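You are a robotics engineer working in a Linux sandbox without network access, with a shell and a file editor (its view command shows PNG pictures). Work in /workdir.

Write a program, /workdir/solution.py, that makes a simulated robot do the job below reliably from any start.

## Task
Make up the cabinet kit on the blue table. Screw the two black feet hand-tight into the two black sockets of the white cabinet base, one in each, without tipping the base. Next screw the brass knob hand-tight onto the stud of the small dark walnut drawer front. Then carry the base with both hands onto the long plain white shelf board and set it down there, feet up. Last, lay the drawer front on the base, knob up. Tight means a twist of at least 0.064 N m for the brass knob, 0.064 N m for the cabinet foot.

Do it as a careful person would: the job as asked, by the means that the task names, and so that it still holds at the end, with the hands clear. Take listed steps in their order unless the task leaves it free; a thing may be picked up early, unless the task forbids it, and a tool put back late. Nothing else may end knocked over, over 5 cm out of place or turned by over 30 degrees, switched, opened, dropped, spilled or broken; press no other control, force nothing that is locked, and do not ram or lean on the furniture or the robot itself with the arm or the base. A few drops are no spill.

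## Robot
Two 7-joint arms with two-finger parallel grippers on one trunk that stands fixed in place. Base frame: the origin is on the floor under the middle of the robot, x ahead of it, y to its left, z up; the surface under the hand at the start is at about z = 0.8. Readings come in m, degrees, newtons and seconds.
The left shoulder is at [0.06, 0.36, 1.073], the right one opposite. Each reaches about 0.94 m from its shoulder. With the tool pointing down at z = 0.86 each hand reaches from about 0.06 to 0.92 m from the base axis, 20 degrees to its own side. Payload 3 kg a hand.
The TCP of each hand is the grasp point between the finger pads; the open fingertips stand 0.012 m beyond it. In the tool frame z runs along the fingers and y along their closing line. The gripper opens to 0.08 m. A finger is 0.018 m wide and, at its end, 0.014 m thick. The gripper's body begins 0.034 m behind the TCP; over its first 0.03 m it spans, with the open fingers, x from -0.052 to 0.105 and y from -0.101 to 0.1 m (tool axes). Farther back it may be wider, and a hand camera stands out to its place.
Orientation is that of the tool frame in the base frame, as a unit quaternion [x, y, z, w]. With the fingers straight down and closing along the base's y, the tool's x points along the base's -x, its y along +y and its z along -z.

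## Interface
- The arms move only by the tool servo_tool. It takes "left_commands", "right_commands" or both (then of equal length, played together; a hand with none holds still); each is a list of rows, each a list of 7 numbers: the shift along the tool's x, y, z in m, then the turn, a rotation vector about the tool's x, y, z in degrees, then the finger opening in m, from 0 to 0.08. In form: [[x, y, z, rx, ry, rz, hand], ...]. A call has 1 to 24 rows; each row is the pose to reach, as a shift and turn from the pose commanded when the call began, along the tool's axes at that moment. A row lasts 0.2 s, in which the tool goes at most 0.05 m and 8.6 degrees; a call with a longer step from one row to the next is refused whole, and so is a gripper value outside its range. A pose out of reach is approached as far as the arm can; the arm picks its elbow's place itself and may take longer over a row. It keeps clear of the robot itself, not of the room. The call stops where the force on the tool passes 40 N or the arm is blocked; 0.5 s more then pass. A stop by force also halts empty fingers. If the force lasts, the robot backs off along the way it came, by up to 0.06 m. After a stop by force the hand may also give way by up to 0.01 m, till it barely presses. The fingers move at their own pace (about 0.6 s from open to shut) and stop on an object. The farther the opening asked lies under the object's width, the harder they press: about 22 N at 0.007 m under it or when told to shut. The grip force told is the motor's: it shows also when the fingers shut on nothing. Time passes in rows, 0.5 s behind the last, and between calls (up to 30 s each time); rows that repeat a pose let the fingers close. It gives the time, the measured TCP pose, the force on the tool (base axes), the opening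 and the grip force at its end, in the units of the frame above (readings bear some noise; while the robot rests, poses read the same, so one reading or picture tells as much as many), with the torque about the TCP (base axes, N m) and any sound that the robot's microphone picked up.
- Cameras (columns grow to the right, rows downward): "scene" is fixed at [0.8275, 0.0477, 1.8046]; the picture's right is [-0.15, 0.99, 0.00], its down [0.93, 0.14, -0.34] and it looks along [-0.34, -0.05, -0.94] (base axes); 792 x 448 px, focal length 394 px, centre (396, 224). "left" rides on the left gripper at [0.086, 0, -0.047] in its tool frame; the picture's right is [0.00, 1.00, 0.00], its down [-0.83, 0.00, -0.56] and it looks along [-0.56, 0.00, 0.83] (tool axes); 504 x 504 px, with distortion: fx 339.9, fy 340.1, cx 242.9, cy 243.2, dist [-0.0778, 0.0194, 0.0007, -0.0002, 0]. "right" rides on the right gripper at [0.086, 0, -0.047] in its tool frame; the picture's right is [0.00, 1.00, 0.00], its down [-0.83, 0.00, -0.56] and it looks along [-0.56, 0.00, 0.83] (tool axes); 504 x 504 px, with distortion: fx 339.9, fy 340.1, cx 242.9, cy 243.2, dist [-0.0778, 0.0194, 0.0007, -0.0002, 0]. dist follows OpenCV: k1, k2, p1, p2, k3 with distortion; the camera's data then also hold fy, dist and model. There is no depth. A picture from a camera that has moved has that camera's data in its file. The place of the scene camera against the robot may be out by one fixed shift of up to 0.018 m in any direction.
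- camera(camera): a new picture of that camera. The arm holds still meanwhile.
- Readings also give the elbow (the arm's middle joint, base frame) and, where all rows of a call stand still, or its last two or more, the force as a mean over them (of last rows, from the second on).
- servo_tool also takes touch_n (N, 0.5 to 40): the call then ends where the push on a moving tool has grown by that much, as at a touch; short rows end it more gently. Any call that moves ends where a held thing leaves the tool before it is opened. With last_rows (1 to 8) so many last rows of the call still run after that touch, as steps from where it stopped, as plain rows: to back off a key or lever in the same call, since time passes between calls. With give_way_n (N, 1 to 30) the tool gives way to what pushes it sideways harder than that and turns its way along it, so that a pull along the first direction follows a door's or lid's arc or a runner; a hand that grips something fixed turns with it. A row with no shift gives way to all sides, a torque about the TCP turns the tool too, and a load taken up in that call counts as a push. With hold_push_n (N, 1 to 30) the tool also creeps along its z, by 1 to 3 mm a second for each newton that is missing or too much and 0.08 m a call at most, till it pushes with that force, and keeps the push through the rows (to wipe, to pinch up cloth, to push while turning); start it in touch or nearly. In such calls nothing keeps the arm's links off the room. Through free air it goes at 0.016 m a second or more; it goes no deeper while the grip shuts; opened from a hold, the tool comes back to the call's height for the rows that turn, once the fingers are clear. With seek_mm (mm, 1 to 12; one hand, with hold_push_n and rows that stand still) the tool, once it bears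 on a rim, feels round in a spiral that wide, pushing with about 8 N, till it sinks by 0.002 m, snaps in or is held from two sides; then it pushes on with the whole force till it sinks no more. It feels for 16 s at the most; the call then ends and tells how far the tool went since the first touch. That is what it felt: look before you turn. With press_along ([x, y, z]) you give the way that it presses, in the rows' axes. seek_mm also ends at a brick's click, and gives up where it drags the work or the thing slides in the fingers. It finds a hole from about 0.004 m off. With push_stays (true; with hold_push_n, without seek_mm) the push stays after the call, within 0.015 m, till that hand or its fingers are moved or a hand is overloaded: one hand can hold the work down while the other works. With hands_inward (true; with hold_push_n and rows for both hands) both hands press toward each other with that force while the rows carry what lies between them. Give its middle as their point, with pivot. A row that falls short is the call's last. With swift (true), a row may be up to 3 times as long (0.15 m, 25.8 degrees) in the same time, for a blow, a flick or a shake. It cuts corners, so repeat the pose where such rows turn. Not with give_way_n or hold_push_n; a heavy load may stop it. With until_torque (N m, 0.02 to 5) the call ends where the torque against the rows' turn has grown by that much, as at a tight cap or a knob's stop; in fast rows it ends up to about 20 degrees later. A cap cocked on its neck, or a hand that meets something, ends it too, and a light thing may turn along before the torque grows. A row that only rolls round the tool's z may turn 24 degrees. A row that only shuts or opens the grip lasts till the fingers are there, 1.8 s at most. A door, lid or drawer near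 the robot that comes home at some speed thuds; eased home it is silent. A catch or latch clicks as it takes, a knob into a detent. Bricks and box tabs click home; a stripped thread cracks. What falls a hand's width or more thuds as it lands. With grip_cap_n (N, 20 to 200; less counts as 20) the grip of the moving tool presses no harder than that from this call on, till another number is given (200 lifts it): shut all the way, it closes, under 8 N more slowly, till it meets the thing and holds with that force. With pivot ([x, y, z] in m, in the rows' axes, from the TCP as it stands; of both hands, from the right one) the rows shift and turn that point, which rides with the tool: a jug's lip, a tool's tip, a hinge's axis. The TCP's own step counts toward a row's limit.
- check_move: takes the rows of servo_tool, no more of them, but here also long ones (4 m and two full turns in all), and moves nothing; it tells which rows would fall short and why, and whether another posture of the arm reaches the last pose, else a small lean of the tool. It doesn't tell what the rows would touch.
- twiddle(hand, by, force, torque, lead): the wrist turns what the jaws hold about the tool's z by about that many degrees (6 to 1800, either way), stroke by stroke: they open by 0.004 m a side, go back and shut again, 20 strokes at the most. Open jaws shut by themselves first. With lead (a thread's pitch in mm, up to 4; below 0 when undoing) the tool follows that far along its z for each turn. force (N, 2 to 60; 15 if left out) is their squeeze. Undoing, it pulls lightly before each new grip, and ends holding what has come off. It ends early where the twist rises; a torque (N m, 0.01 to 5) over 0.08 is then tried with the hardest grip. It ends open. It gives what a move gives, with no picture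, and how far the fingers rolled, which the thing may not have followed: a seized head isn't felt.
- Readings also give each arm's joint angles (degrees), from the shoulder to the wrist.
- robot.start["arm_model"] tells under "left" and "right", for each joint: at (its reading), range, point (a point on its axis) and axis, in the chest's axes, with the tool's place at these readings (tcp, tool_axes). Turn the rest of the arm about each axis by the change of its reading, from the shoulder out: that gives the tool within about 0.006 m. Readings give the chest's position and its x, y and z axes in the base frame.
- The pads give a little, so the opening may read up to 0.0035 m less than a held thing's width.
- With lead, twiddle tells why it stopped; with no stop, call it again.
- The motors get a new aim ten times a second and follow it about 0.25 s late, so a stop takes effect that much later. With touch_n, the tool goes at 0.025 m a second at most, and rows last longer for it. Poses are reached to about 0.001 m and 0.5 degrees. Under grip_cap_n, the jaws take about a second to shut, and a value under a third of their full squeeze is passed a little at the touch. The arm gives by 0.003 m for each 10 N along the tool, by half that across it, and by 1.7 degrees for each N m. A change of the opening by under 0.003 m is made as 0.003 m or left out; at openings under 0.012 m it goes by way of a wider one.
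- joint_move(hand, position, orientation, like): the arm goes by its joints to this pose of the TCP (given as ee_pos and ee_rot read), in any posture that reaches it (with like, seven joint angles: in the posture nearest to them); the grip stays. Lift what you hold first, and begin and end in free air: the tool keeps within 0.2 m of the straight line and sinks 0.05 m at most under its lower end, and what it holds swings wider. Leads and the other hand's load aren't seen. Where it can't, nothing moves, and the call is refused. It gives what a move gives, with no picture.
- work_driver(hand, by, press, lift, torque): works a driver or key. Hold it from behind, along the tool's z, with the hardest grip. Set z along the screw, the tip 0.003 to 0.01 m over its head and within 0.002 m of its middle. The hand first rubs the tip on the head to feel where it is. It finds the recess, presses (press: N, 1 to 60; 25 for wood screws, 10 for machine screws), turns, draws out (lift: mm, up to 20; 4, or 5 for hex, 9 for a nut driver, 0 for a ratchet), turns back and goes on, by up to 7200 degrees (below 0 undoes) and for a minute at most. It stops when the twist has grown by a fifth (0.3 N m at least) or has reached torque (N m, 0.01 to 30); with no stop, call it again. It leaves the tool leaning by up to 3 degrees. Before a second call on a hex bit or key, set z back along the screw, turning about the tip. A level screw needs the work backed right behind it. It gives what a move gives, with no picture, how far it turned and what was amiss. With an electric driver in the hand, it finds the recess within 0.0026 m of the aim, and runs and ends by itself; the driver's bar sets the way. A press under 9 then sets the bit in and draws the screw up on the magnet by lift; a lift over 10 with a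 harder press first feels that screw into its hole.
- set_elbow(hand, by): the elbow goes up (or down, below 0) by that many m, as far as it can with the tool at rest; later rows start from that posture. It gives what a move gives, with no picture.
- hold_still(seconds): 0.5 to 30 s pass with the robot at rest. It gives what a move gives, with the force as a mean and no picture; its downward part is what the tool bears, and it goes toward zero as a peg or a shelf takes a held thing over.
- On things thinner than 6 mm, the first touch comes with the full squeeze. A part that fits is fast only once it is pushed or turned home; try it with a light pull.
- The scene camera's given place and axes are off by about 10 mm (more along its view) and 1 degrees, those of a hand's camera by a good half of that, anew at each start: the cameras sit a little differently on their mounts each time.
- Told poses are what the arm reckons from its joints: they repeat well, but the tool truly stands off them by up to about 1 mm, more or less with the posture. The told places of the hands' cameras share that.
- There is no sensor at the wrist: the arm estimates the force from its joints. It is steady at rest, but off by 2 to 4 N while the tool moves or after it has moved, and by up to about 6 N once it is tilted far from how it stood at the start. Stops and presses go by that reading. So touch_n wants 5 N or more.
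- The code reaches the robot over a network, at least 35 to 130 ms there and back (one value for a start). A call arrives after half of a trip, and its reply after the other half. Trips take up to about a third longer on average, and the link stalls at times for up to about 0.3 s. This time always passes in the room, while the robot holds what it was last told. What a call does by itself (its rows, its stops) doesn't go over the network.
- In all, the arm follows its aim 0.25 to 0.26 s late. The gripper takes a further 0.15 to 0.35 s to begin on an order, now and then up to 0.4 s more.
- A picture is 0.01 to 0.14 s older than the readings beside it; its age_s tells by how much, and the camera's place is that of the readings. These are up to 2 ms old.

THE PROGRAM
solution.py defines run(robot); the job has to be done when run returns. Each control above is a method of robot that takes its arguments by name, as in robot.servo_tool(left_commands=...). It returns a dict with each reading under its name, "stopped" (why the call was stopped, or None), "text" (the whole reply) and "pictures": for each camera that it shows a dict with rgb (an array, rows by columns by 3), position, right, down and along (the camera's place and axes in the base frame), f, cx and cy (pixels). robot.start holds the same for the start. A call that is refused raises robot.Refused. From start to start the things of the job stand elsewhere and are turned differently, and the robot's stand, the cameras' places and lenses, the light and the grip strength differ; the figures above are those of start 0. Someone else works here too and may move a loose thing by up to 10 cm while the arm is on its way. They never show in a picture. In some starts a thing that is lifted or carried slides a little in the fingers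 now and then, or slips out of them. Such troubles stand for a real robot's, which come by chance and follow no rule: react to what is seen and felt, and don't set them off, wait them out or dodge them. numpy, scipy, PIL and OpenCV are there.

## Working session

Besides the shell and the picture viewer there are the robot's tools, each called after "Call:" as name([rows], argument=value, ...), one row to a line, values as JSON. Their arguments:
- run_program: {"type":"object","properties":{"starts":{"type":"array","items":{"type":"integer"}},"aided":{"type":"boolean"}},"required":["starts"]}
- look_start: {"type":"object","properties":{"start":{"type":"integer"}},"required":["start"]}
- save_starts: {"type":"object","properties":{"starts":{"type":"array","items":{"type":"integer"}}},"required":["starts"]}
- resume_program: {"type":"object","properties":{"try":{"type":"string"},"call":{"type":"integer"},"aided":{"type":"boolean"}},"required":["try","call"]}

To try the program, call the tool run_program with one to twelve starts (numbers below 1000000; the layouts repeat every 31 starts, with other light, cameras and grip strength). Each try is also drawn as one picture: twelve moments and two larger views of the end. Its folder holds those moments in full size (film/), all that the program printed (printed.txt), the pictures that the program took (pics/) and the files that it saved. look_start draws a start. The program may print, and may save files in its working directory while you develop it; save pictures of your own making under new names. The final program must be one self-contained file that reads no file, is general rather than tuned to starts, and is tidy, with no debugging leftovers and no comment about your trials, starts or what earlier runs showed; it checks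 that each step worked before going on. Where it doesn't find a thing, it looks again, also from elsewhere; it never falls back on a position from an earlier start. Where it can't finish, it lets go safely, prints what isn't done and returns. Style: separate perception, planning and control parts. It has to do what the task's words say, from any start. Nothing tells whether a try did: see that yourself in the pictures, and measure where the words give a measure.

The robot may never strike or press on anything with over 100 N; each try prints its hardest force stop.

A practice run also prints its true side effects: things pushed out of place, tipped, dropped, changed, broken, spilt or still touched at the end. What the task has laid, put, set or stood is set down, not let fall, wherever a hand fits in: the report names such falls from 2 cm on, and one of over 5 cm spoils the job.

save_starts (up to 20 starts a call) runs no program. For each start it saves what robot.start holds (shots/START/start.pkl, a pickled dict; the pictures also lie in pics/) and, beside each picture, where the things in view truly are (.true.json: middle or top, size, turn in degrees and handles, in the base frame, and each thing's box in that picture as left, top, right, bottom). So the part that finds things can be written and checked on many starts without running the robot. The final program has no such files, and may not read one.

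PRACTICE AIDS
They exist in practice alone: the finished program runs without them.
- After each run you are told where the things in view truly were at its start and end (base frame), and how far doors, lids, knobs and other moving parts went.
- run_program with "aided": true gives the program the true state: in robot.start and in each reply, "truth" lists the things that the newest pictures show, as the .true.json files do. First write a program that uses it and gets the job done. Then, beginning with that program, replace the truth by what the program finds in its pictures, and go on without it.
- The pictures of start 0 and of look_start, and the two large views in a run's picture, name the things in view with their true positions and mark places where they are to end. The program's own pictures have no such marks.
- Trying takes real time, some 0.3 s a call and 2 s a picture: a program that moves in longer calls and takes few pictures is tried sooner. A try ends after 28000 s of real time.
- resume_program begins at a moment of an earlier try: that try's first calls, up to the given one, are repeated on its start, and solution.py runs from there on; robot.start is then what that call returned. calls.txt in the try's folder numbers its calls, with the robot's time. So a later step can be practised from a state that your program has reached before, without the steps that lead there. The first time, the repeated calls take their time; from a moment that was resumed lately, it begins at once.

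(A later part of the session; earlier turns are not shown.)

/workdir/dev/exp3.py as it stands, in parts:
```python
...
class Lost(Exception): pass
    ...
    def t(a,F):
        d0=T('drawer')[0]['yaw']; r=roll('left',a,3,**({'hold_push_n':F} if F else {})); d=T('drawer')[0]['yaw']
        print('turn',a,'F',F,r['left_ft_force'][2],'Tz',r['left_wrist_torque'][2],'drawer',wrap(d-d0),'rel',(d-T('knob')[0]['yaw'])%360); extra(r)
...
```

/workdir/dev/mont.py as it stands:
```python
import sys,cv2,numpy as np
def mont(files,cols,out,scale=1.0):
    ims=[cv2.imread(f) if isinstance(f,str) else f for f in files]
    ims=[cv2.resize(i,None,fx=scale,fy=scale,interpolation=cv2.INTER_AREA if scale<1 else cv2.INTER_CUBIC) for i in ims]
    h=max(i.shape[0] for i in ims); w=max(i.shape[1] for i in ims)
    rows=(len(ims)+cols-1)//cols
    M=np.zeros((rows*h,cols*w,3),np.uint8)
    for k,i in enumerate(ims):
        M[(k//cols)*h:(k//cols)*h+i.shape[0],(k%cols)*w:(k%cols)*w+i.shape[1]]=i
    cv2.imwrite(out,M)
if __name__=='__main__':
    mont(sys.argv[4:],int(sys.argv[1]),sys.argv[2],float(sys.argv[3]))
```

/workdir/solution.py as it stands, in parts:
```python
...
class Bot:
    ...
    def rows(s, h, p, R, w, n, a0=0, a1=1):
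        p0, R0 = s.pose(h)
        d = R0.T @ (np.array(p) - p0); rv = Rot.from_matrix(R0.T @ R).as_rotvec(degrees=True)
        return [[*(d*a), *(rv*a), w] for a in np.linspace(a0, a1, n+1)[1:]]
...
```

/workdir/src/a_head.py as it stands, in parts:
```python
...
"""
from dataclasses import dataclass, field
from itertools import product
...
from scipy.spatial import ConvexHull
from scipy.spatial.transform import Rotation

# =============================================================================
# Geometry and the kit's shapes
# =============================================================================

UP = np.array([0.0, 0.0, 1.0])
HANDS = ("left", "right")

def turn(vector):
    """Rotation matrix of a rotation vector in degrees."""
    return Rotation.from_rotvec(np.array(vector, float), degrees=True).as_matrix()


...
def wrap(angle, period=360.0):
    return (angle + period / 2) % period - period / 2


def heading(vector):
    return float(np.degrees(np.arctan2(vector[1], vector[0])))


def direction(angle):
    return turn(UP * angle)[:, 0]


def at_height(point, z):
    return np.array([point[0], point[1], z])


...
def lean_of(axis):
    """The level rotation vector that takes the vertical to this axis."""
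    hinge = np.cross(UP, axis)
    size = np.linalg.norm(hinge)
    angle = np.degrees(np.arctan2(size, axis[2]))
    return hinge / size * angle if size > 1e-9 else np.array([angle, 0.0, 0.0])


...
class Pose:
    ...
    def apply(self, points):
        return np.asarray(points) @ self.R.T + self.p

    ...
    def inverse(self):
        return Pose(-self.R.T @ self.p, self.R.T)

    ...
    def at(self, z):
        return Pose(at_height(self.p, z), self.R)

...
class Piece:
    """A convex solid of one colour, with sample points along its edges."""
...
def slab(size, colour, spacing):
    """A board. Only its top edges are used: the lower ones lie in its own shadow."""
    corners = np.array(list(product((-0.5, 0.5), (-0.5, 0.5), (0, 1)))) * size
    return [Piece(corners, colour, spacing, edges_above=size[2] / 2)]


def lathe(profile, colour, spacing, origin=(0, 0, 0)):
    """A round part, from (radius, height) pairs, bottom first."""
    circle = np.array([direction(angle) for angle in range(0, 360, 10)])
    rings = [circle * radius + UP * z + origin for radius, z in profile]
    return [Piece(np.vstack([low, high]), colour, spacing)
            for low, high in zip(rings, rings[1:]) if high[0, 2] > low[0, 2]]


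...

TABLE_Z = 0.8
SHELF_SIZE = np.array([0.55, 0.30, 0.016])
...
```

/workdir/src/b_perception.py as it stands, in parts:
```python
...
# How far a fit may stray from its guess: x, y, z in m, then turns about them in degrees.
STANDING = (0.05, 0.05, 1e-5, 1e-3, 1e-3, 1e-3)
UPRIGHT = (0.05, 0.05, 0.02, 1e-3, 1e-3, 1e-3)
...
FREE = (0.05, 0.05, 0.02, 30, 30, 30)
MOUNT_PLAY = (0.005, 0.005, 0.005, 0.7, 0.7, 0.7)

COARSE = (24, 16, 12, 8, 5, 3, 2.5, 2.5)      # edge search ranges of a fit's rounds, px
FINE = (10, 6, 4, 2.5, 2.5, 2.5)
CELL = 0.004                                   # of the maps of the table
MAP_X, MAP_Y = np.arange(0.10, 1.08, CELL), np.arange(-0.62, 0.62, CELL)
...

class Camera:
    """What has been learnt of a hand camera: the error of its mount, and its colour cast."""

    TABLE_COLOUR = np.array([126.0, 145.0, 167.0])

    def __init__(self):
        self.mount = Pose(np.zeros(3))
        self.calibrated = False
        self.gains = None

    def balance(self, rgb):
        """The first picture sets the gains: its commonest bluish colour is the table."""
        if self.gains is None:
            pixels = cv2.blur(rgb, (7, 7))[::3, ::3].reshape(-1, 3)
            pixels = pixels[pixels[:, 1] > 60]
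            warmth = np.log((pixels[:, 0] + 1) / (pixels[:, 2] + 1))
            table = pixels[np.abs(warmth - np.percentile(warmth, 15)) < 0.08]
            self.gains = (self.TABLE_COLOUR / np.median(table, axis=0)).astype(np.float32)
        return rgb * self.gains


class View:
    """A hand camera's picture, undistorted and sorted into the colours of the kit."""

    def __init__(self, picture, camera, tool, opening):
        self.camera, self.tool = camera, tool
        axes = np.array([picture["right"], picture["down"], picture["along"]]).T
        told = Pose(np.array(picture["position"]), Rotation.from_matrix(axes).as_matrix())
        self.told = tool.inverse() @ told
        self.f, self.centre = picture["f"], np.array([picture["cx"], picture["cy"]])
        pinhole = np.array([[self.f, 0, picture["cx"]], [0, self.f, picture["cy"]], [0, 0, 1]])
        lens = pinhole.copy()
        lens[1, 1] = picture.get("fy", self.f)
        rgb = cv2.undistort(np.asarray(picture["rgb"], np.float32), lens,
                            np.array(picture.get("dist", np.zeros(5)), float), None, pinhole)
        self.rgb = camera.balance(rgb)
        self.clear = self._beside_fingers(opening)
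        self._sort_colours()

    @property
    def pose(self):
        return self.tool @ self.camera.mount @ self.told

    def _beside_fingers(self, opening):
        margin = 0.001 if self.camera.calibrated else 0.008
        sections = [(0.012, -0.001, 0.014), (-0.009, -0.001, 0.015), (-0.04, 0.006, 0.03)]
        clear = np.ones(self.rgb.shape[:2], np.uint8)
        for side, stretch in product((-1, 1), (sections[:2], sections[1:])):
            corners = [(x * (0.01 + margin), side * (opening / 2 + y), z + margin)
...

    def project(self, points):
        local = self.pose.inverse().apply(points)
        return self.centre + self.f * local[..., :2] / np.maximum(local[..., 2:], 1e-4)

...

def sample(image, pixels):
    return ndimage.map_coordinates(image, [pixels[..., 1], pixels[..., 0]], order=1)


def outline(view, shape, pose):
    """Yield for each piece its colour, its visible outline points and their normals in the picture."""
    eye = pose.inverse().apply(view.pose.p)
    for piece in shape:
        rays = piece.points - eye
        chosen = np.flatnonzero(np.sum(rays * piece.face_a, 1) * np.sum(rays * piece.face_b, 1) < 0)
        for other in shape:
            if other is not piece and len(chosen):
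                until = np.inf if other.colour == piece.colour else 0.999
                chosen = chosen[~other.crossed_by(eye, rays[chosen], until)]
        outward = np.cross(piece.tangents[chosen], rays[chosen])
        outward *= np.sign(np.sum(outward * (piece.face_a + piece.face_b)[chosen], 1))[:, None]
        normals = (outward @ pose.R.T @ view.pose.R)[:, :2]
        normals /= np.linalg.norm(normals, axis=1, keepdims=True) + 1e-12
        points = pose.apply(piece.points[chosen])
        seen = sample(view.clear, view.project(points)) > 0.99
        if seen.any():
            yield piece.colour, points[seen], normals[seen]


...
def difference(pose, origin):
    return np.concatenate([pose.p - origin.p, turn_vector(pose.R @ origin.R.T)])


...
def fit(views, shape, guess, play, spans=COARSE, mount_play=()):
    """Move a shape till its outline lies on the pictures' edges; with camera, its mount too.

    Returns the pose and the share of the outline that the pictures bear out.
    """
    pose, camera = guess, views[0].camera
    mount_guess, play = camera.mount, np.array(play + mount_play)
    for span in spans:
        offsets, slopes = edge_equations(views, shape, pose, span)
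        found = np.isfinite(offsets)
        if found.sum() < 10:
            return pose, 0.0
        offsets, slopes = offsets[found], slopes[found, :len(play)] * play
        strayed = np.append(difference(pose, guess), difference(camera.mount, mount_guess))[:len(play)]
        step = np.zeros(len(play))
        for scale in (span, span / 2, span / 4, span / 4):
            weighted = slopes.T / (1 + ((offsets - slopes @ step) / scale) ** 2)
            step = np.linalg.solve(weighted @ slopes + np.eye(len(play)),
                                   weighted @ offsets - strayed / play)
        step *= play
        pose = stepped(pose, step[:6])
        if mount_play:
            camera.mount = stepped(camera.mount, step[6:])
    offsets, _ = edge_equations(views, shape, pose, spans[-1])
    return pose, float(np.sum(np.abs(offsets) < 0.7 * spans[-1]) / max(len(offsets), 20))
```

View /workdir/dev/m.png

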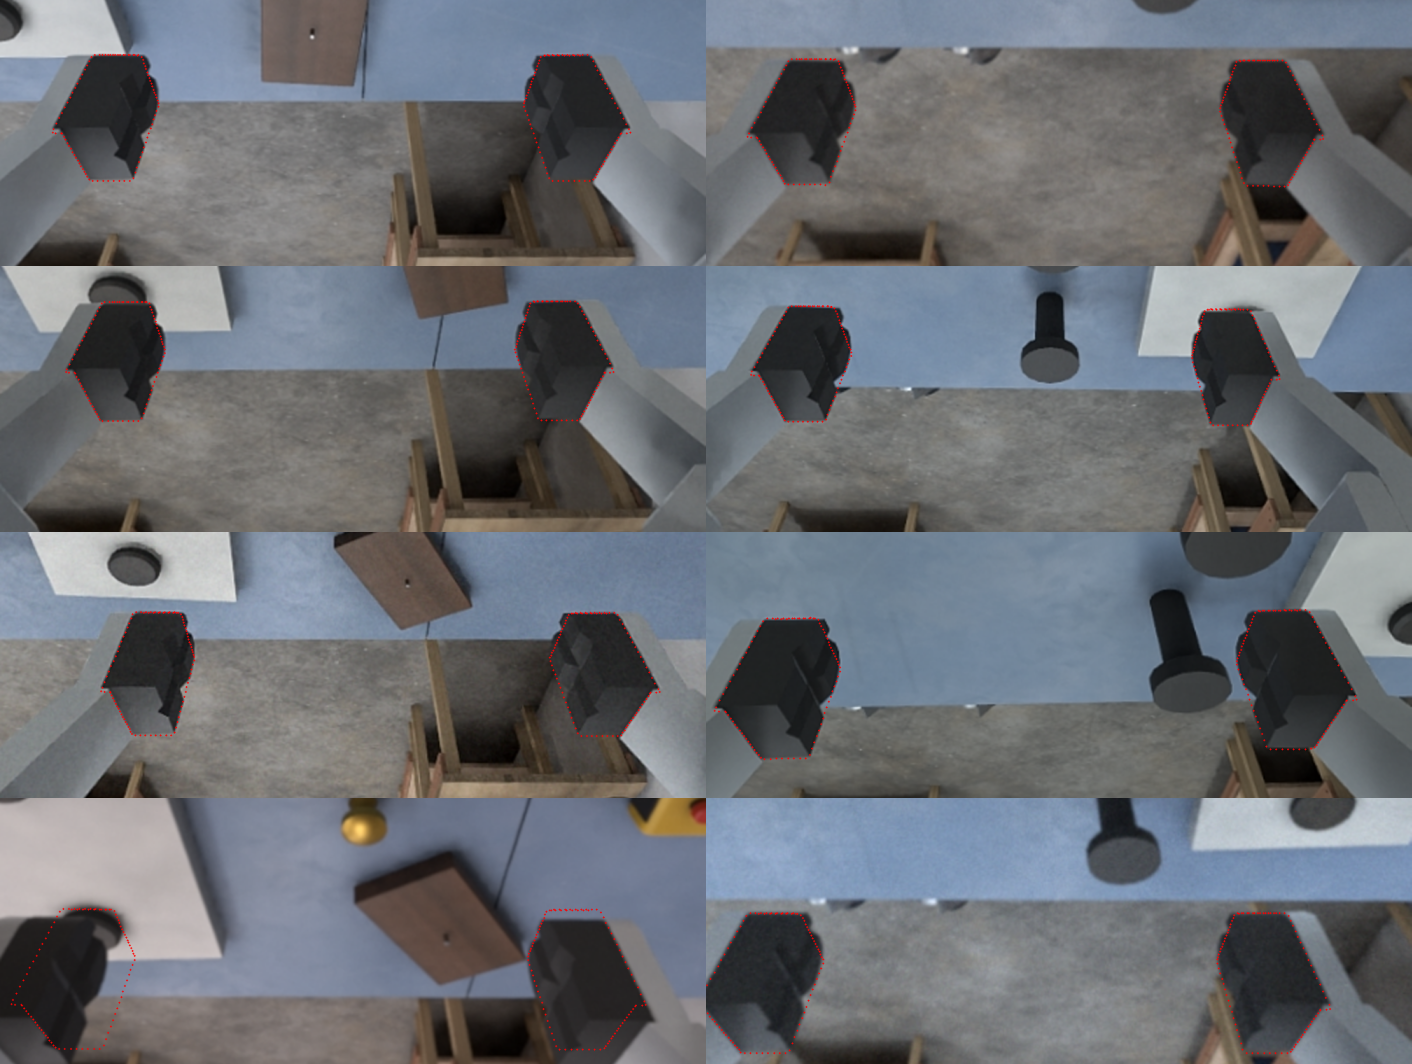

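```bash
cd /workdir && python3 - <<'E'
s=open('src/a_head.py').read()
a=s.index('TABLE_Z = 0.8')
s=s[:a]+'''def pad_shape(opening):
    """The black finger pads, in the tool frame."""
    boxes = [((-0.0083, 0.0082), (0.0002, 0.0084)), ((0.008, 0.0083), (0.001, 0.01))]
    return [Piece(list(product(x, side * (opening / 2 + np.array(y)), (-0.0041, 0.0119))),
                  "black", 0.001) for side in (-1, 1) for x, y in boxes]


TABLE_Z = 0.8
SHELF_SIZE = np.array([0.55, 0.30, 0.016])
BASE_SIZE = np.array([0.30, 0.20, 0.018])
FRONT_SIZE = np.array([0.16, 0.09, 0.018])
SOCKETS = np.array([[0.09, 0, 0.03], [-0.09, 0, 0.03]])   # their tops, on the base
STUD = UP * FRONT_SIZE[2]                                 # its root, on the drawer front
STUD_LENGTH = 0.006
THREAD_TURN = 540.0                                       # from where a thread takes to its seat

SOCKET_PROFILE = [(0.025, -0.012), (0.025, 0)]
FOOT_PROFILE = [(0.014, 0), (0.014, 0.064), (0.0278, 0.064), (0.0278, 0.078)]
KNOB_PROFILE = [(0.011, 0), (0.008, 0.005), (0.008, 0.011), (0.016, 0.016), (0.016, 0.022),
                (0.009, 0.027), (0.001, 0.029)]

SOCKET_SHAPES = [lathe(SOCKET_PROFILE, "black", 0.003, socket) for socket in SOCKETS]


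@dataclass(eq=False)
class Part:
    """A kind of screw-on part. Its frame has the origin under it and z along its axis."""
    name: str
    hand: str
    colour: str
    profile: list
    width: float        # of the head, by which it is held
    head: float         # height of the head's middle
    opening: float      # of the fingers round the head
    pitch: float        # of the thread
    seat_push: float    # keeps the board from turning until the twist is well over hand-tight
    stand_off: float    # held this far beyond its seat, it leaves the seat in the camera's view
    lying_tilt: float   # of its axis when it lies on its side
    righting: float     # it rights itself when let go with this tilt

    def __post_init__(self):
        self.shape = self.shape_at(np.zeros(3))

    def shape_at(self, origin):
        return lathe(self.profile, self.colour, self.width / 15, origin)

    @property
    def travel(self):
        return self.pitch * THREAD_TURN / 360


FOOT = Part("foot", "right", "black", FOOT_PROFILE, width=0.056, head=0.071, opening=0.08,
            pitch=0.003, seat_push=5, stand_off=0.038, lying_tilt=79, righting=0)
KNOB = Part("knob", "left", "brass", KNOB_PROFILE, width=0.032, head=0.0195, opening=0.055,
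            pitch=0.002, seat_push=12, stand_off=0.01, lying_tilt=73, righting=15)


@dataclass(eq=False)
class Board:
    """A kind of board. Its frame has the origin under its middle and x along its length."""
    name: str
    size: np.ndarray
    bare: list
    part: Part = None
    seats: tuple = ()   # where its parts sit when they are screwed home

    def __post_init__(self):
        self.fittings = [self.part.shape_at(seat) for seat in self.seats]


SHELF = Board("shelf", SHELF_SIZE, slab(SHELF_SIZE, "white", 0.012))
BASE = Board("base", BASE_SIZE, sum(SOCKET_SHAPES, slab(BASE_SIZE, "white", 0.008)), FOOT, SOCKETS)
FRONT = Board("drawer front", FRONT_SIZE, slab(FRONT_SIZE, "walnut", 0.004), KNOB, [STUD])
BOARDS = (SHELF, BASE, FRONT)
'''
s=s.replace('''    @property
    def axis(self):''','''    def turned(self, vector, about):
        """This pose, turned about a point."""
        rotation = turn(vector)
        return Pose(about + rotation @ (self.p - about), rotation @ self.R)

    @property
    def axis(self):''')
open('src/a_head.py','w').write(s)

s=open('src/b_perception.py').read()
s=s.replace("MOUNT_PLAY = (0.005, 0.005, 0.005, 0.7, 0.7, 0.7)\n","").replace("STANDING = (","FIXED = (1e-6, 1e-6, 1e-6, 1e-4, 1e-4, 1e-4)\nTURNING = (1e-6, 1e-6, 1e-6, 0.3, 0.3, 0.3)\nSTANDING = (")
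a=s.index('class Camera:'); b=s.index('    def project(self')
s=s[:a]+'''class Camera:
    """What has been learnt of a hand camera: its colour cast, and how it is off its told place."""

    TABLE_HUE = np.array([0.87, 1.0, 1.15])
    WHITE = 180.0

    def __init__(self):
        self.gains = None
        self.mount = Pose(np.zeros(3))      # in the tool frame
        self.placed = self.aimed = False    # whether the mount's shift and its turn are known

    def balance(self, rgb):
        """The first picture sets the gains: its bluish part is table, its bright part shelf."""
        if self.gains is None:
            pixels = cv2.blur(rgb, (7, 7))[::3, ::3].reshape(-1, 3)
            pixels = pixels[pixels[:, 1] > 60]
            warmth = np.log((pixels[:, 0] + 1) / (pixels[:, 2] + 1))
            table = np.median(pixels[np.abs(warmth - np.percentile(warmth, 15)) < 0.08], axis=0)
            level = self.WHITE / np.percentile(pixels[:, 1], 93)
            self.gains = (level * self.TABLE_HUE * table[1] / table).astype(np.float32)
        return rgb * self.gains


class View:
    """A hand camera's picture, undistorted and sorted into the colours of the kit."""

    def __init__(self, picture, camera, tool, opening):
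        self.camera, self.tool = camera, tool
        axes = np.array([picture["right"], picture["down"], picture["along"]]).T
        told = Pose(np.array(picture["position"]), Rotation.from_matrix(axes).as_matrix())
        self.told = tool.inverse() @ told
        self.f, self.centre = picture["f"], np.array([picture["cx"], picture["cy"]])
        pinhole = np.array([[self.f, 0, picture["cx"]], [0, self.f, picture["cy"]], [0, 0, 1]])
        lens = pinhole.copy()
        lens[1, 1] = picture.get("fy", self.f)
        rgb = cv2.undistort(np.asarray(picture["rgb"], np.float32), lens,
                            np.array(picture.get("dist", np.zeros(5)), float), None, pinhole)
        self.rgb = camera.balance(rgb)
        self.clear = np.zeros(rgb.shape[:2], np.float32)
        self.clear[3:-3, 3:-3] = 1
        self._sort_colours()
        if not camera.placed:
            place_camera(self, opening)
        self._hide_fingers(opening)

    @property
    def pose(self):
        return self.tool @ self.camera.mount @ self.told

    def _sort_colours(self):
        """masks tell where each colour is; contrasts fall sharply at that colour's outline."""
        red, green, blue = cv2.split(cv2.GaussianBlur(self.rgb, (0, 0), 0.8) + 6)
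        warmth, yellow = np.log(red / blue), np.log(green / np.sqrt(red * blue))
        brass = (warmth > 0.3) & (yellow > 0.07)
        table = (warmth < -0.14) & (green > 42) & (np.abs(yellow) < 0.08)
        walnut = (warmth > 0.1) & (yellow < 0.05) & (green < 140) & (red > 1.08 * green)
        grey = ~(brass | table | walnut) & (warmth < 0.25)
        masks = dict(brass=brass, table=table, walnut=walnut,
                     black=grey & (green < 115), white=grey & (green > 100))
        self.masks = {name: mask.astype(np.float32) for name, mask in masks.items()}
        self.contrasts = dict(white=red, black=-70 * np.log(blue + 4), brass=2 * (green - blue),
                              walnut=2 * (red - blue) - 0.3 * blue)

    def _hide_fingers(self, opening):
        margin = 0.001 if self.camera.placed else 0.01
        sections = [(0.012, -0.001, 0.014), (-0.005, -0.001, 0.016), (-0.04, 0.006, 0.03)]
        for side, stretch in product((-1, 1), (sections[:2], sections[1:])):
            corners = [(x * (0.009 + margin), side * (opening / 2 + y), z + margin)
                       for z, inner, outer in stretch
                       for y in (inner - margin, outer + margin) for x in (-1, 1)]
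            fill(self.clear, self.project(self.tool.apply(corners)), 0)
        body = list(product((-0.02, 0.02), (-0.1, 0.1), (-0.033 + margin, -0.06)))
        fill(self.clear, self.project(self.tool.apply(body)), 0)

    def silhouette(self, shape, pose):
        image = np.zeros(self.clear.shape, np.uint8)
        for piece in shape:
            fill(image, self.project(pose.apply(piece.vertices)), 1)
        return image

    def without(self, things):
        """This view with the places of some (shape, pose) pairs left out."""
        view = copy(self)
        for shape, pose in things:
            view.clear = view.clear * (1 - grown(self.silhouette(shape, pose), 4))
        return view

'''+s[b:]
s=s.replace('''class Camera:''','''def fill(image, points, value):
    """Paint the convex hull of (column, row) points."""
    fine = np.rint(np.clip(points, -1e4, 1e4) * 16).astype(np.int32)
    cv2.fillConvexPoly(image, cv2.convexHull(fine), value, shift=4)


def fill_map(image, points, value):
    fill(image, (points[:, 1::-1] - [MAP_Y[0], MAP_X[0]]) / CELL, value)


def grown(image, radius):
    size = 2 * round(radius) + 1
    return cv2.dilate(image, cv2.getStructuringElement(cv2.MORPH_ELLIPSE, (size, size)))


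def sample(image, pixels):
    return ndimage.map_coordinates(image, [pixels[..., 1], pixels[..., 0]], order=1)


class Camera:''',1)
i=s.rindex('def sample(image'); j=s.index('def outline(')
s=s[:i]+s[j:]
s=s.replace("with camera, its mount too","with mount_play, the camera too")
s+='''

def place_camera(view, opening):
    """Find the shift of a camera's mount from where its picture shows the finger pads."""
    pads, camera = pad_shape(opening), view.camera
    _, points, normals = zip(*outline(view, pads, view.tool))
    points, normals = np.vstack(points)[::3], np.vstack(normals)[::3]
    shifts = np.array(list(product(np.arange(-0.024, 0.0241, 0.0012), repeat=3)))
    pixels = view.project(points - (shifts @ view.tool.R.T)[:, None])
    darkness = cv2.GaussianBlur(view.contrasts["black"], (0, 0), 2)
    fall = sample(darkness, pixels - 4 * normals) - sample(darkness, pixels + 4 * normals)
    merit = np.clip(fall, -40, 40) * sample(view.masks["black"], pixels - 4 * normals)
    camera.mount = Pose(shifts[merit.sum(axis=1).argmax()])
    _, score = fit([view], pads, view.tool, FIXED, FINE[1:], (0.01, 0.01, 0.01, 0.1, 0.02, 0.1))
    camera.placed = score > 0.55
    if not camera.placed:
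        camera.mount = Pose(np.zeros(3))
'''
open('src/b_perception.py','w').write(s)
s=open('src/a_head.py').read().replace("from dataclasses","from copy import copy\nfrom dataclasses"); open('src/a_head.py','w').write(s)
E
cat > src/c_planning.py <<'E'


# =============================================================================
# Planning
# =============================================================================

OPEN = 0.08
DOWN = np.diag([-1.0, 1.0, -1.0])
SIDE = {"left": 1, "right": -1}
SHOULDERS = {hand: np.array([0.06, 0.36 * SIDE[hand], 1.073]) for hand in HANDS}


def tool_pose(point, yaw, lean=(0, 0, 0)):
    """The fingers point down but for the lean; at yaw 0 the camera looks ahead."""
    return Pose(np.array(point, float), turn(lean) @ turn(UP * yaw) @ DOWN)


def wrist_of(tool):
    return tool.p - 0.207 * tool.axis


def middle_yaw(hand, point):
    """The yaw at which the last joint is in the middle of its range."""
    return heading(point - SHOULDERS[hand]) - 45 * SIDE[hand]


def yaw_and_lean(hand, tool, roll=0.0):
    """The yaw is counted on the winding nearest to this roll of the last joint."""
    lean = lean_of(-tool.axis)
    near = middle_yaw(hand, wrist_of(tool)) + roll
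    return near + wrap(heading(-turn(-lean) @ tool.R[:, 0]) - near), lean
E
cat > src/d_control.py <<'E'


# =============================================================================
# Control
# =============================================================================

class Arms:
    """The robot's controls, spoken to in poses of the base frame."""

    ROWS, ROW_SHIFT, ROW_TURN = 24, 0.042, 7.8
    SAFE_Z = 0.97       # a tool at this height passes over everything on the table

    def __init__(self, robot):
        self.robot = robot
        self.readings = dict(robot.start)
        self.opening = {hand: OPEN for hand in HANDS}
        self.cameras = {hand: Camera() for hand in HANDS}

    def tool(self, hand):
        rotation = Rotation.from_quat(self.readings[f"{hand}_ee_rot"]).as_matrix()
        return Pose(np.array(self.readings[f"{hand}_ee_pos"]), rotation)

    def width(self, hand):
        return self.readings[f"{hand}_gripper_width"]

    def force(self, hand):
        return np.array(self.readings[f"{hand}_ft_force"])

    def twist(self, hand):
        return self.readings[f"{hand}_wrist_torque"][2]

    def roll(self, hand):
        """How far the last joint stands anticlockwise from the middle of its range."""
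        middle = np.mean(self.robot.start["arm_model"][hand]["range"][6])
        return SIDE[hand] * (self.readings[f"{hand}_joint angles"][6] - middle)

    def look(self, hand):
        picture = self.robot.camera(camera=hand)["pictures"][hand]
        return View(picture, self.cameras[hand], self.tool(hand), self.width(hand))

    def servo(self, rows, **options):
        """Play rows of (shift, turn) in each hand's axes; returns why they were stopped, or None."""
        commands = {f"{hand}_commands": [[*map(float, row), self.opening[hand]] for row in own]
                    for hand, own in rows.items()}
        try:
            self.readings.update(self.robot.servo_tool(**commands, **options))
        except self.robot.Refused as refusal:
            raise Setback(f"a move was refused: {refusal}") from refusal
        return self.readings["stopped"]

    def grip(self, hand, opening):
        self.opening[hand] = float(opening)
        self.servo({hand: np.zeros((1, 6))})

    def rows_to(self, hand, poses):
        back = self.tool(hand).inverse()
        return [difference(back @ pose, Pose(np.zeros(3))) for pose in poses]

    def path(self, hand, goals, step):
        """Poses a row apart, in straight lines through the goals and within the wrist's range."""
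        tool = self.tool(hand)
        last, poses = np.hstack([tool.p, *yaw_and_lean(hand, tool, self.roll(hand))]), []
        for goal in goals:
            change = np.hstack([goal.p, *yaw_and_lean(hand, goal)]) - last
            count = int(max(np.linalg.norm(change[:3]) / step,
                            (abs(change[3]) + np.linalg.norm(change[4:])) / self.ROW_TURN)) + 1
            states = np.linspace(last, last + change, count + 1)[1:]
            poses += [tool_pose(state[:3], state[3], state[4:]) for state in states]
            last = states[-1]
        return poses

    def follow(self, goals, step=ROW_SHIFT, **options):
        """Take each hand through its goals; returns why that was stopped, or None."""
        paths = {hand: self.path(hand, own, step) for hand, own in goals.items()}
        length = max(map(len, paths.values()))
        paths = {hand: path + path[-1:] * (length - len(path)) for hand, path in paths.items()}
        for first in range(0, length, self.ROWS):
            stopped = self.servo({hand: self.rows_to(hand, path[first:first + self.ROWS])
                                  for hand, path in paths.items()}, **options)
            if stopped:
                return stopped
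        return None

    def move_all(self, goals, step=ROW_SHIFT, **options):
        """Like follow, but the hands have to arrive."""
        stopped = self.follow(goals, step, **options)
        if stopped:
            raise Setback(stopped)
        for hand, own in goals.items():
            miss = difference(self.tool(hand), own[-1])
            if np.linalg.norm(miss[:3]) > 0.006 or np.linalg.norm(miss[3:]) > 3:
                raise Setback(f"the {hand} hand fell short of its goal")

    def move(self, hand, *goals, step=ROW_SHIFT, **options):
        self.move_all({hand: goals}, step, **options)

    def travel(self, goals):
        """Take empty hands to their goals by way of the free air above the table."""
        routes = {}
        for hand, goal in goals.items():
            ends = [pose.at(max(pose.p[2], self.SAFE_Z)) for pose in (self.tool(hand), goal)]
            routes[hand] = [*ends, goal]
        self.move_all(routes)

    def touch(self, hand, goal):
        """Go slowly toward the goal; returns whether something was met on the way."""
        stopped = self.follow({hand: [goal]}, 0.002, touch_n=6)
        if stopped and "left the tool" in stopped:
            raise Setback(stopped)
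        return bool(stopped)
E
python3 - <<'E'
s=open('/workdir/src/a_head.py').read()
s=s.replace('''from scipy.spatial.transform import Rotation

''','''from scipy.spatial.transform import Rotation


class Setback(Exception):
    """A step went wrong, or a thing is not where it was: let go, look again and go on."""


''')
open('/workdir/src/a_head.py','w').write(s)
E
cat > dev/build.sh <<'E'
#!/bin/bash
# usage: build.sh [dev tails...]
cd /workdir; cat src/[a-e]_*.py "$@" > solution.py; python3 -m py_compile solution.py && wc -l solution.py; rm -rf __pycache__
E
chmod +x dev/build.sh
cat > dev/rec.py <<'E'


import pickle
np.set_printoptions(precision=4, suppress=True, linewidth=200)
SHOTS = []
def _look(self, hand):
    r = self.robot.camera(camera=hand)
    picture = r["pictures"][hand]
    SHOTS.append({**{k: v for k, v in self.readings.items() if k.startswith(hand) or k == 'time'}, 'truth': r.get('truth', []),
                  'pictures': {hand: {**picture, 'rgb': cv2.imencode('.png', np.asarray(picture['rgb']))[1]}}})
    if 'truth' in r: self.readings['truth'] = r['truth']
    return View(picture, self.cameras[hand], self.tool(hand), self.width(hand))
Arms.look = _look
def dump(): pickle.dump(SHOTS, open('shots.pkl', 'wb'))
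def true(arms, name): return [t for t in arms.readings.get('truth', []) if name in t['name']]
E
cat > dev/x1.py <<'E'
def run(robot):
    a=Arms(robot)
    try:
        T={}
        for (x,y,z,yaw,pitch,w) in ((0.5,0.22,1.22,0,34,0.05),(0.70,0.22,1.2,0,24,0.08),(0.68,0.26,1.16,-90,20,0.08)):
            a.opening={h:w for h in HANDS}
            a.travel({h:tool_pose((x,SIDE[h]*y-0.02,z),SIDE[h]*yaw,pitch*direction(SIDE[h]*yaw+90)) for h in HANDS})
            for h in HANDS:
                v=a.look(h); print(h,v.told.p,a.cameras[h].placed,a.cameras[h].mount.p,a.width(h),a.roll(h),a.readings[h+'_joint angles'])
                for n in ('knob','foot','drawer'):
                    if true(a,n): T[n]=np.array(min(true(a,n),key=lambda t:t['centre'][0])['centre'])
        park={h:tool_pose((0.45,0.45*SIDE[h],1.08),0) for h in HANDS}
        for h,n,z in (('left','knob',0.85),('right','foot',0.90)):
            p=at_height(T[n],z)
            for k,w in enumerate((0.08,0.06,0.04,0.08)):
                a.opening[h]=w; g=tool_pose(p,middle_yaw(h,p)-135+90*k)
                if k==0: a.travel({**park,h:g})
                a.move(h,g); a.move(h,g); v=a.look(h); print(h,v.told.p,a.width(h),a.roll(h))
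    finally: dump()
E
dev/build.sh dev/rec.py dev/x1.py
```

```text
660 solution.py
```

Call:
run_program(starts=[3,2,7,12], aided=true)

```text
start 3: the program crashed; ended at 7 s after 4 calls; force stops 0; side effects: none; picture: runs/017_start3/film.png
truly, at the start (base frame, m): upturned cabinet base middle [0.687, -0.13, 0.815], turned -177.0 degrees; walnut drawer front middle [0.791, 0.175, 0.809], turned 32.0 degrees; white cabinet shelf middle [0.35, -0.1, 0.808], turned 90.0 degrees; cabinet foot middle [0.63, -0.3, 0.839], turned 90.0 degrees; brass knob middle [0.65, 0.1, 0.814], turned 90.0 degrees; cabinet foot middle [0.78, -0.3, 0.839], turned 90.0 degrees; meter power button middle [0.62, 0.315, 0.836], slid to -0.0 (shut 0.0, open 0.003); moisture meter middle [0.591, 0.315, 0.814], turned 90.0 degrees; nail batten middle [0.34, 0.32, 0.819], turned 92.0 degrees; driver direction slider middle [0.511, 0.466, 0.853], slid to 0.01 (shut 0.0, open 0.02); cordless driver middle [0.53, 0.487, 0.83], turned 90.0 degrees; rubber mallet middle [0.255, 0.51, 0.829], turned -90.0 degrees
truly, at the end (base frame, m): upturned cabinet base middle [0.687, -0.13, 0.815], turned -177.0 degrees; walnut drawer front middle [0.791, 0.175, 0.809], turned 32.0 degrees; white cabinet shelf middle [0.35, -0.1, 0.808], turned 90.0 degrees; cabinet foot middle [0.63, -0.3, 0.839], turned 90.0 degrees; cabinet foot middle [0.78, -0.3, 0.839], turned 90.0 degrees; meter power button middle [0.62, 0.315, 0.836], slid to -0.0 (shut 0.0, open 0.003); brass knob middle [0.65, 0.1, 0.814], turned 90.0 degrees; moisture meter middle [0.591, 0.315, 0.814], turned 90.0 degrees
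truly, parts that move: meter power button slides from 0 (shut) to 3 (open) mm: -0 at the start, -0 to -0 on the way, -0 at the end; driver direction slider slides from 0 (shut) to 20 (open) mm: 10 at the start, 10 to 10 on the way, 10 at the end; first nail slides from 0 (shut) to 20 (open) mm: 0 at the start, 0 to 0 on the way, 0 at the end; second nail slides from 0 (shut) to 20 (open) mm: 0 at the start, 0 to 0 on the way, 0 at the end
left [ 0.0864 -0.0002 -0.0482] True [-0.0014  0.0047  0.0127] 0.0499 62.4 [18.3, 5.9, -3.3, 87.4, 10.0, 119.0, 17.4]
right [ 0.0853 -0.0008 -0.0482] True [0.0045 0.0061 0.0084] 0.0499 -58.7 [4.9, 4.2, 7.2, 89.5, 6.9, 119.3, 13.7]
Traceback (most recent call last):
  File "solution.py", line 648, in run
    a.travel({h:tool_pose((x,SIDE[h]*y-0.02,z),SIDE[h]*yaw,pitch*direction(SIDE[h]*yaw+90)) for h in HANDS})
    ~~~~~~~~^^^^^^^^^^^^^^^^^^^^^^^^^^^^^^^^^^^^^^^^^^^^^^^^^^^^^^^^^^^^^^^^^^^^^^^^^^^^^^^^^^^^^^^^^^^^^^^^
  File "solution.py", line 619, in travel
    self.move_all(routes)
    ~~~~~~~~~~~~~^^^^^^^^
  File "solution.py", line 608, in move_all
    raise Setback(f"the {hand} hand fell short of its goal")
<run_path>.Setback: the left hand fell short of its goal

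start 2: the program crashed; ended at 7 s after 4 calls; force stops 0; side effects: none; picture: runs/017_start2/film.png
truly, at the start (base frame, m): upturned cabinet base middle [0.741, 0.007, 0.815], turned -3.0 degrees; walnut drawer front middle [0.858, 0.284, 0.809], turned 29.0 degrees; white cabinet shelf middle [0.379, -0.123, 0.808], turned 81.0 degrees; cabinet foot middle [0.68, -0.2, 0.839], turned 90.0 degrees; cabinet foot middle [0.83, -0.2, 0.839], turned 90.0 degrees; brass knob middle [0.7, 0.2, 0.814], turned 90.0 degrees; meter power button middle [0.67, 0.415, 0.836], slid to -0.0 (shut 0.0, open 0.003); moisture meter middle [0.641, 0.415, 0.814], turned 90.0 degrees; nail batten middle [0.39, 0.42, 0.819], turned 92.0 degrees; driver direction slider middle [0.561, 0.566, 0.853], slid to 0.01 (shut 0.0, open 0.02); fence lock lever middle [0.563, -0.715, 0.852], turned to -0.0 degrees (shut 0.0, open 70.0); cordless driver middle [0.58, 0.587, 0.83], turned 90.0 degrees; table fence middle [0.585, -0.711, 0.82], slid to 0.0 (shut 0.0, open 0.42)
truly, at the end (base frame, m): upturned cabinet base middle [0.741, 0.007, 0.815], turned -3.0 degrees; walnut drawer front middle [0.858, 0.284, 0.809], turned 29.0 degrees; white cabinet shelf middle [0.379, -0.123, 0.808], turned 81.0 degrees; cabinet foot middle [0.68, -0.2, 0.839], turned 90.0 degrees; brass knob middle [0.7, 0.2, 0.814], turned 90.0 degrees; cabinet foot middle [0.83, -0.2, 0.839], turned 90.0 degrees; moisture meter middle [0.641, 0.415, 0.814], turned 90.0 degrees
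truly, parts that move: meter power button slides from 0 (shut) to 3 (open) mm: -0 at the start, -0 to -0 on the way, -0 at the end; driver direction slider slides from 0 (shut) to 20 (open) mm: 10 at the start, 10 to 10 on the way, 10 at the end; fence lock lever turns from 0 (shut) to 70 (open) degrees: -0 at the start, -0 to -0 on the way, -0 at the end; table fence slides from 0 (shut) to 420 (open) mm: 0 at the start, 0 to 0 on the way, 0 at the end; first nail slides from 0 (shut) to 20 (open) mm: 0 at the start, 0 to 0 on the way, 0 at the end
left [ 0.086  -0.0001 -0.0478] True [ 0.0077 -0.0068 -0.0016] 0.05 63.2 [9.5, 6.0, 6.2, 87.4, 9.3, 119.0, 18.2]
right [ 0.0859  0.0001 -0.0475] True [-0.0016  0.0015  0.0052] 0.05 -58.6 [7.9, 4.1, 3.8, 89.6, 7.3, 119.3, 13.6]
Traceback (most recent call last):
  File "solution.py", line 648, in run
    a.travel({h:tool_pose((x,SIDE[h]*y-0.02,z),SIDE[h]*yaw,pitch*direction(SIDE[h]*yaw+90)) for h in HANDS})
    ~~~~~~~~^^^^^^^^^^^^^^^^^^^^^^^^^^^^^^^^^^^^^^^^^^^^^^^^^^^^^^^^^^^^^^^^^^^^^^^^^^^^^^^^^^^^^^^^^^^^^^^^
  File "solution.py", line 619, in travel
    self.move_all(routes)
    ~~~~~~~~~~~~~^^^^^^^^
  File "solution.py", line 608, in move_all
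    raise Setback(f"the {hand} hand fell short of its goal")
<run_path>.Setback: the left hand fell short of its goal

start 7: the program crashed; ended at 6 s after 4 calls; force stops 0; side effects: none; picture: runs/017_start7/film.png
truly, at the start (base frame, m): upturned cabinet base middle [0.7, -0.05, 0.815], turned -180.0 degrees; walnut drawer front middle [0.769, 0.258, 0.809], turned -173.0 degrees; white cabinet shelf middle [0.35, -0.05, 0.808], turned 90.0 degrees; brass knob middle [0.65, 0.15, 0.814], turned 90.0 degrees; cabinet foot middle [0.63, -0.25, 0.839], turned 90.0 degrees; meter power button middle [0.62, 0.365, 0.836], slid to -0.0 (shut 0.0, open 0.003); moisture meter middle [0.591, 0.365, 0.814], turned 90.0 degrees; cabinet foot middle [0.78, -0.25, 0.839], turned 90.0 degrees; driver direction slider middle [0.511, 0.516, 0.853], slid to 0.01 (shut 0.0, open 0.02); nail batten middle [0.34, 0.37, 0.819], turned 92.0 degrees; cordless driver middle [0.53, 0.537, 0.83], turned 90.0 degrees; driver trigger middle [0.52, 0.555, 0.83], slid to -0.0 (shut 0.0, open 0.008)
truly, at the end (base frame, m): upturned cabinet base middle [0.7, -0.05, 0.815], turned -180.0 degrees; walnut drawer front middle [0.769, 0.258, 0.809], turned -173.0 degrees; white cabinet shelf middle [0.35, -0.05, 0.808], turned 90.0 degrees; cabinet foot middle [0.63, -0.25, 0.839], turned 90.0 degrees; cabinet foot middle [0.78, -0.25, 0.839], turned 90.0 degrees; brass knob middle [0.65, 0.15, 0.814], turned 90.0 degrees; meter power button middle [0.62, 0.365, 0.836], slid to -0.0 (shut 0.0, open 0.003); moisture meter middle [0.591, 0.365, 0.814], turned 90.0 degrees
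truly, parts that move: meter power button slides from 0 (shut) to 3 (open) mm: -0 at the start, -0 to -0 on the way, -0 at the end; driver direction slider slides from 0 (shut) to 20 (open) mm: 10 at the start, 10 to 10 on the way, 10 at the end; driver trigger slides from 0 (shut) to 8 (open) mm: -0 at the start, -0 to -0 on the way, -0 at the end; first nail slides from 0 (shut) to 20 (open) mm: 0 at the start, 0 to 0 on the way, 0 at the end
left [ 0.0858  0.0001 -0.0483] True [-0.0021  0.0026  0.0127] 0.0499 62.9 [10.4, 5.9, 5.3, 87.6, 9.4, 118.8, 17.9]
right [ 0.0856  0.0005 -0.0476] True [-0.0101 -0.0026  0.0182] 0.0499 -58.5 [6.7, 4.2, 5.0, 89.4, 7.2, 119.4, 13.5]
Traceback (most recent call last):
  File "solution.py", line 648, in run
    a.travel({h:tool_pose((x,SIDE[h]*y-0.02,z),SIDE[h]*yaw,pitch*direction(SIDE[h]*yaw+90)) for h in HANDS})
    ~~~~~~~~^^^^^^^^^^^^^^^^^^^^^^^^^^^^^^^^^^^^^^^^^^^^^^^^^^^^^^^^^^^^^^^^^^^^^^^^^^^^^^^^^^^^^^^^^^^^^^^^
  File "solution.py", line 619, in travel
    self.move_all(routes)
    ~~~~~~~~~~~~~^^^^^^^^
  File "solution.py", line 608, in move_all
    raise Setback(f"the {hand} hand fell short of its goal")
<run_path>.Setback: the left hand fell short of its goal

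start 12: the program crashed; ended at 7 s after 4 calls; force stops 0; side effects: none; picture: runs/017_start12/film.png
truly, at the start (base frame, m): upturned cabinet base middle [0.739, -0.025, 0.815], turned 19.0 degrees; walnut drawer front middle [0.827, 0.215, 0.809], turned -174.0 degrees; white cabinet shelf middle [0.4, -0.05, 0.808], turned 90.0 degrees; meter power button middle [0.67, 0.365, 0.836], slid to -0.0 (shut 0.0, open 0.003); moisture meter middle [0.641, 0.365, 0.814], turned 90.0 degrees; brass knob middle [0.7, 0.15, 0.814], turned 90.0 degrees; cabinet foot middle [0.68, -0.25, 0.839], turned 90.0 degrees; cordless driver battery middle [0.688, 0.52, 0.83], turned 90.0 degrees; cordless driver middle [0.58, 0.537, 0.83], turned 90.0 degrees; cabinet foot middle [0.83, -0.25, 0.839], turned 90.0 degrees; rubber mallet middle [0.305, 0.56, 0.829], turned -90.0 degrees
truly, at the end (base frame, m): upturned cabinet base middle [0.739, -0.025, 0.815], turned 19.0 degrees; walnut drawer front middle [0.827, 0.215, 0.809], turned -174.0 degrees; white cabinet shelf middle [0.4, -0.05, 0.808], turned 90.0 degrees; cabinet foot middle [0.68, -0.25, 0.839], turned 90.0 degrees; brass knob middle [0.7, 0.15, 0.814], turned 90.0 degrees; cabinet foot middle [0.83, -0.25, 0.839], turned 90.0 degrees; moisture meter middle [0.641, 0.365, 0.814], turned 90.0 degrees
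truly, parts that move: meter power button slides from 0 (shut) to 3 (open) mm: -0 at the start, -0 to -0 on the way, -0 at the end; first nail slides from 0 (shut) to 20 (open) mm: 0 at the start, 0 to 0 on the way, 0 at the end; second nail slides from 0 (shut) to 20 (open) mm: 0 at the start, 0 to 0 on the way, 0 at the end
left [ 0.0856  0.0003 -0.0476] True [ 0.0109  0.0052 -0.0096] 0.05 62.9 [9.5, 6.0, 6.3, 87.4, 9.4, 119.1, 17.9]
right [ 0.0857 -0.0002 -0.0476] True [-0.0066  0.0041  0.0202] 0.05 -58.8 [6.1, 4.1, 5.7, 89.6, 7.2, 119.3, 13.8]
Traceback (most recent call last):
  File "solution.py", line 648, in run
    a.travel({h:tool_pose((x,SIDE[h]*y-0.02,z),SIDE[h]*yaw,pitch*direction(SIDE[h]*yaw+90)) for h in HANDS})
    ~~~~~~~~^^^^^^^^^^^^^^^^^^^^^^^^^^^^^^^^^^^^^^^^^^^^^^^^^^^^^^^^^^^^^^^^^^^^^^^^^^^^^^^^^^^^^^^^^^^^^^^^
  File "solution.py", line 619, in travel
    self.move_all(routes)
    ~~~~~~~~~~~~~^^^^^^^^
  File "solution.py", line 608, in move_all
    raise Setback(f"the {hand} hand fell short of its goal")
<run_path>.Setback: the left hand fell short of its goal
```

```bash
cd /workdir && cat >> src/c_planning.py <<'E'


def spare_reach(hand, points, axis=-UP):
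    """How far tool points lie inside the arm's reach, between folded and stretched."""
    wrist = np.asarray(points) - 0.207 * axis - SHOULDERS[hand]
    along = wrist @ axis
    across = np.sqrt(np.sum(wrist ** 2, axis=-1) - along ** 2)
    span = np.hypot(across - 0.088, along)
    return np.minimum(0.705 - span, span - 0.24)
E
python3 - <<'E'
s=open('/workdir/src/b_perception.py').read()
s=s.replace("""    shifts = np.array(list(product(np.arange(-0.024, 0.0241, 0.0012), repeat=3)))
""","""    shifts = np.mgrid[-0.025:0.025:0.0012, -0.018:0.018:0.0012, -0.03:0.03:0.0012].reshape(3, -1).T
""")
open('/workdir/src/b_perception.py','w').write(s)
E
sed -i 's/(0.70,0.22,1.2,0,24,0.08),(0.68,0.26,1.16,-90,20,0.08)/(0.68,0.22,1.16,0,18,0.08),(0.68,0.26,1.15,-90,20,0.08)/' dev/x1.py
cd dev; python3 - <<'E'
from off import *
for (x,y,z,yaw,pitch) in ((0.5,0.22,1.22,0,34),(0.70,0.22,1.2,0,24),(0.68,0.22,1.16,0,18),(0.68,0.26,1.15,-90,20)):
    for h in HANDS:
        t=tool_pose((x,SIDE[h]*y-0.02,z),SIDE[h]*yaw,pitch*direction(SIDE[h]*yaw+90)); print(h,spare_reach(h,t.p,t.axis).round(3),end=' ')
    print()
E
./build.sh dev/rec.py dev/x1.py
```

```text
left 0.083 right 0.09 
left -0.043 right -0.037 
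left 0.013 right 0.02 
left 0.079 right 0.089 
669 solution.py
```

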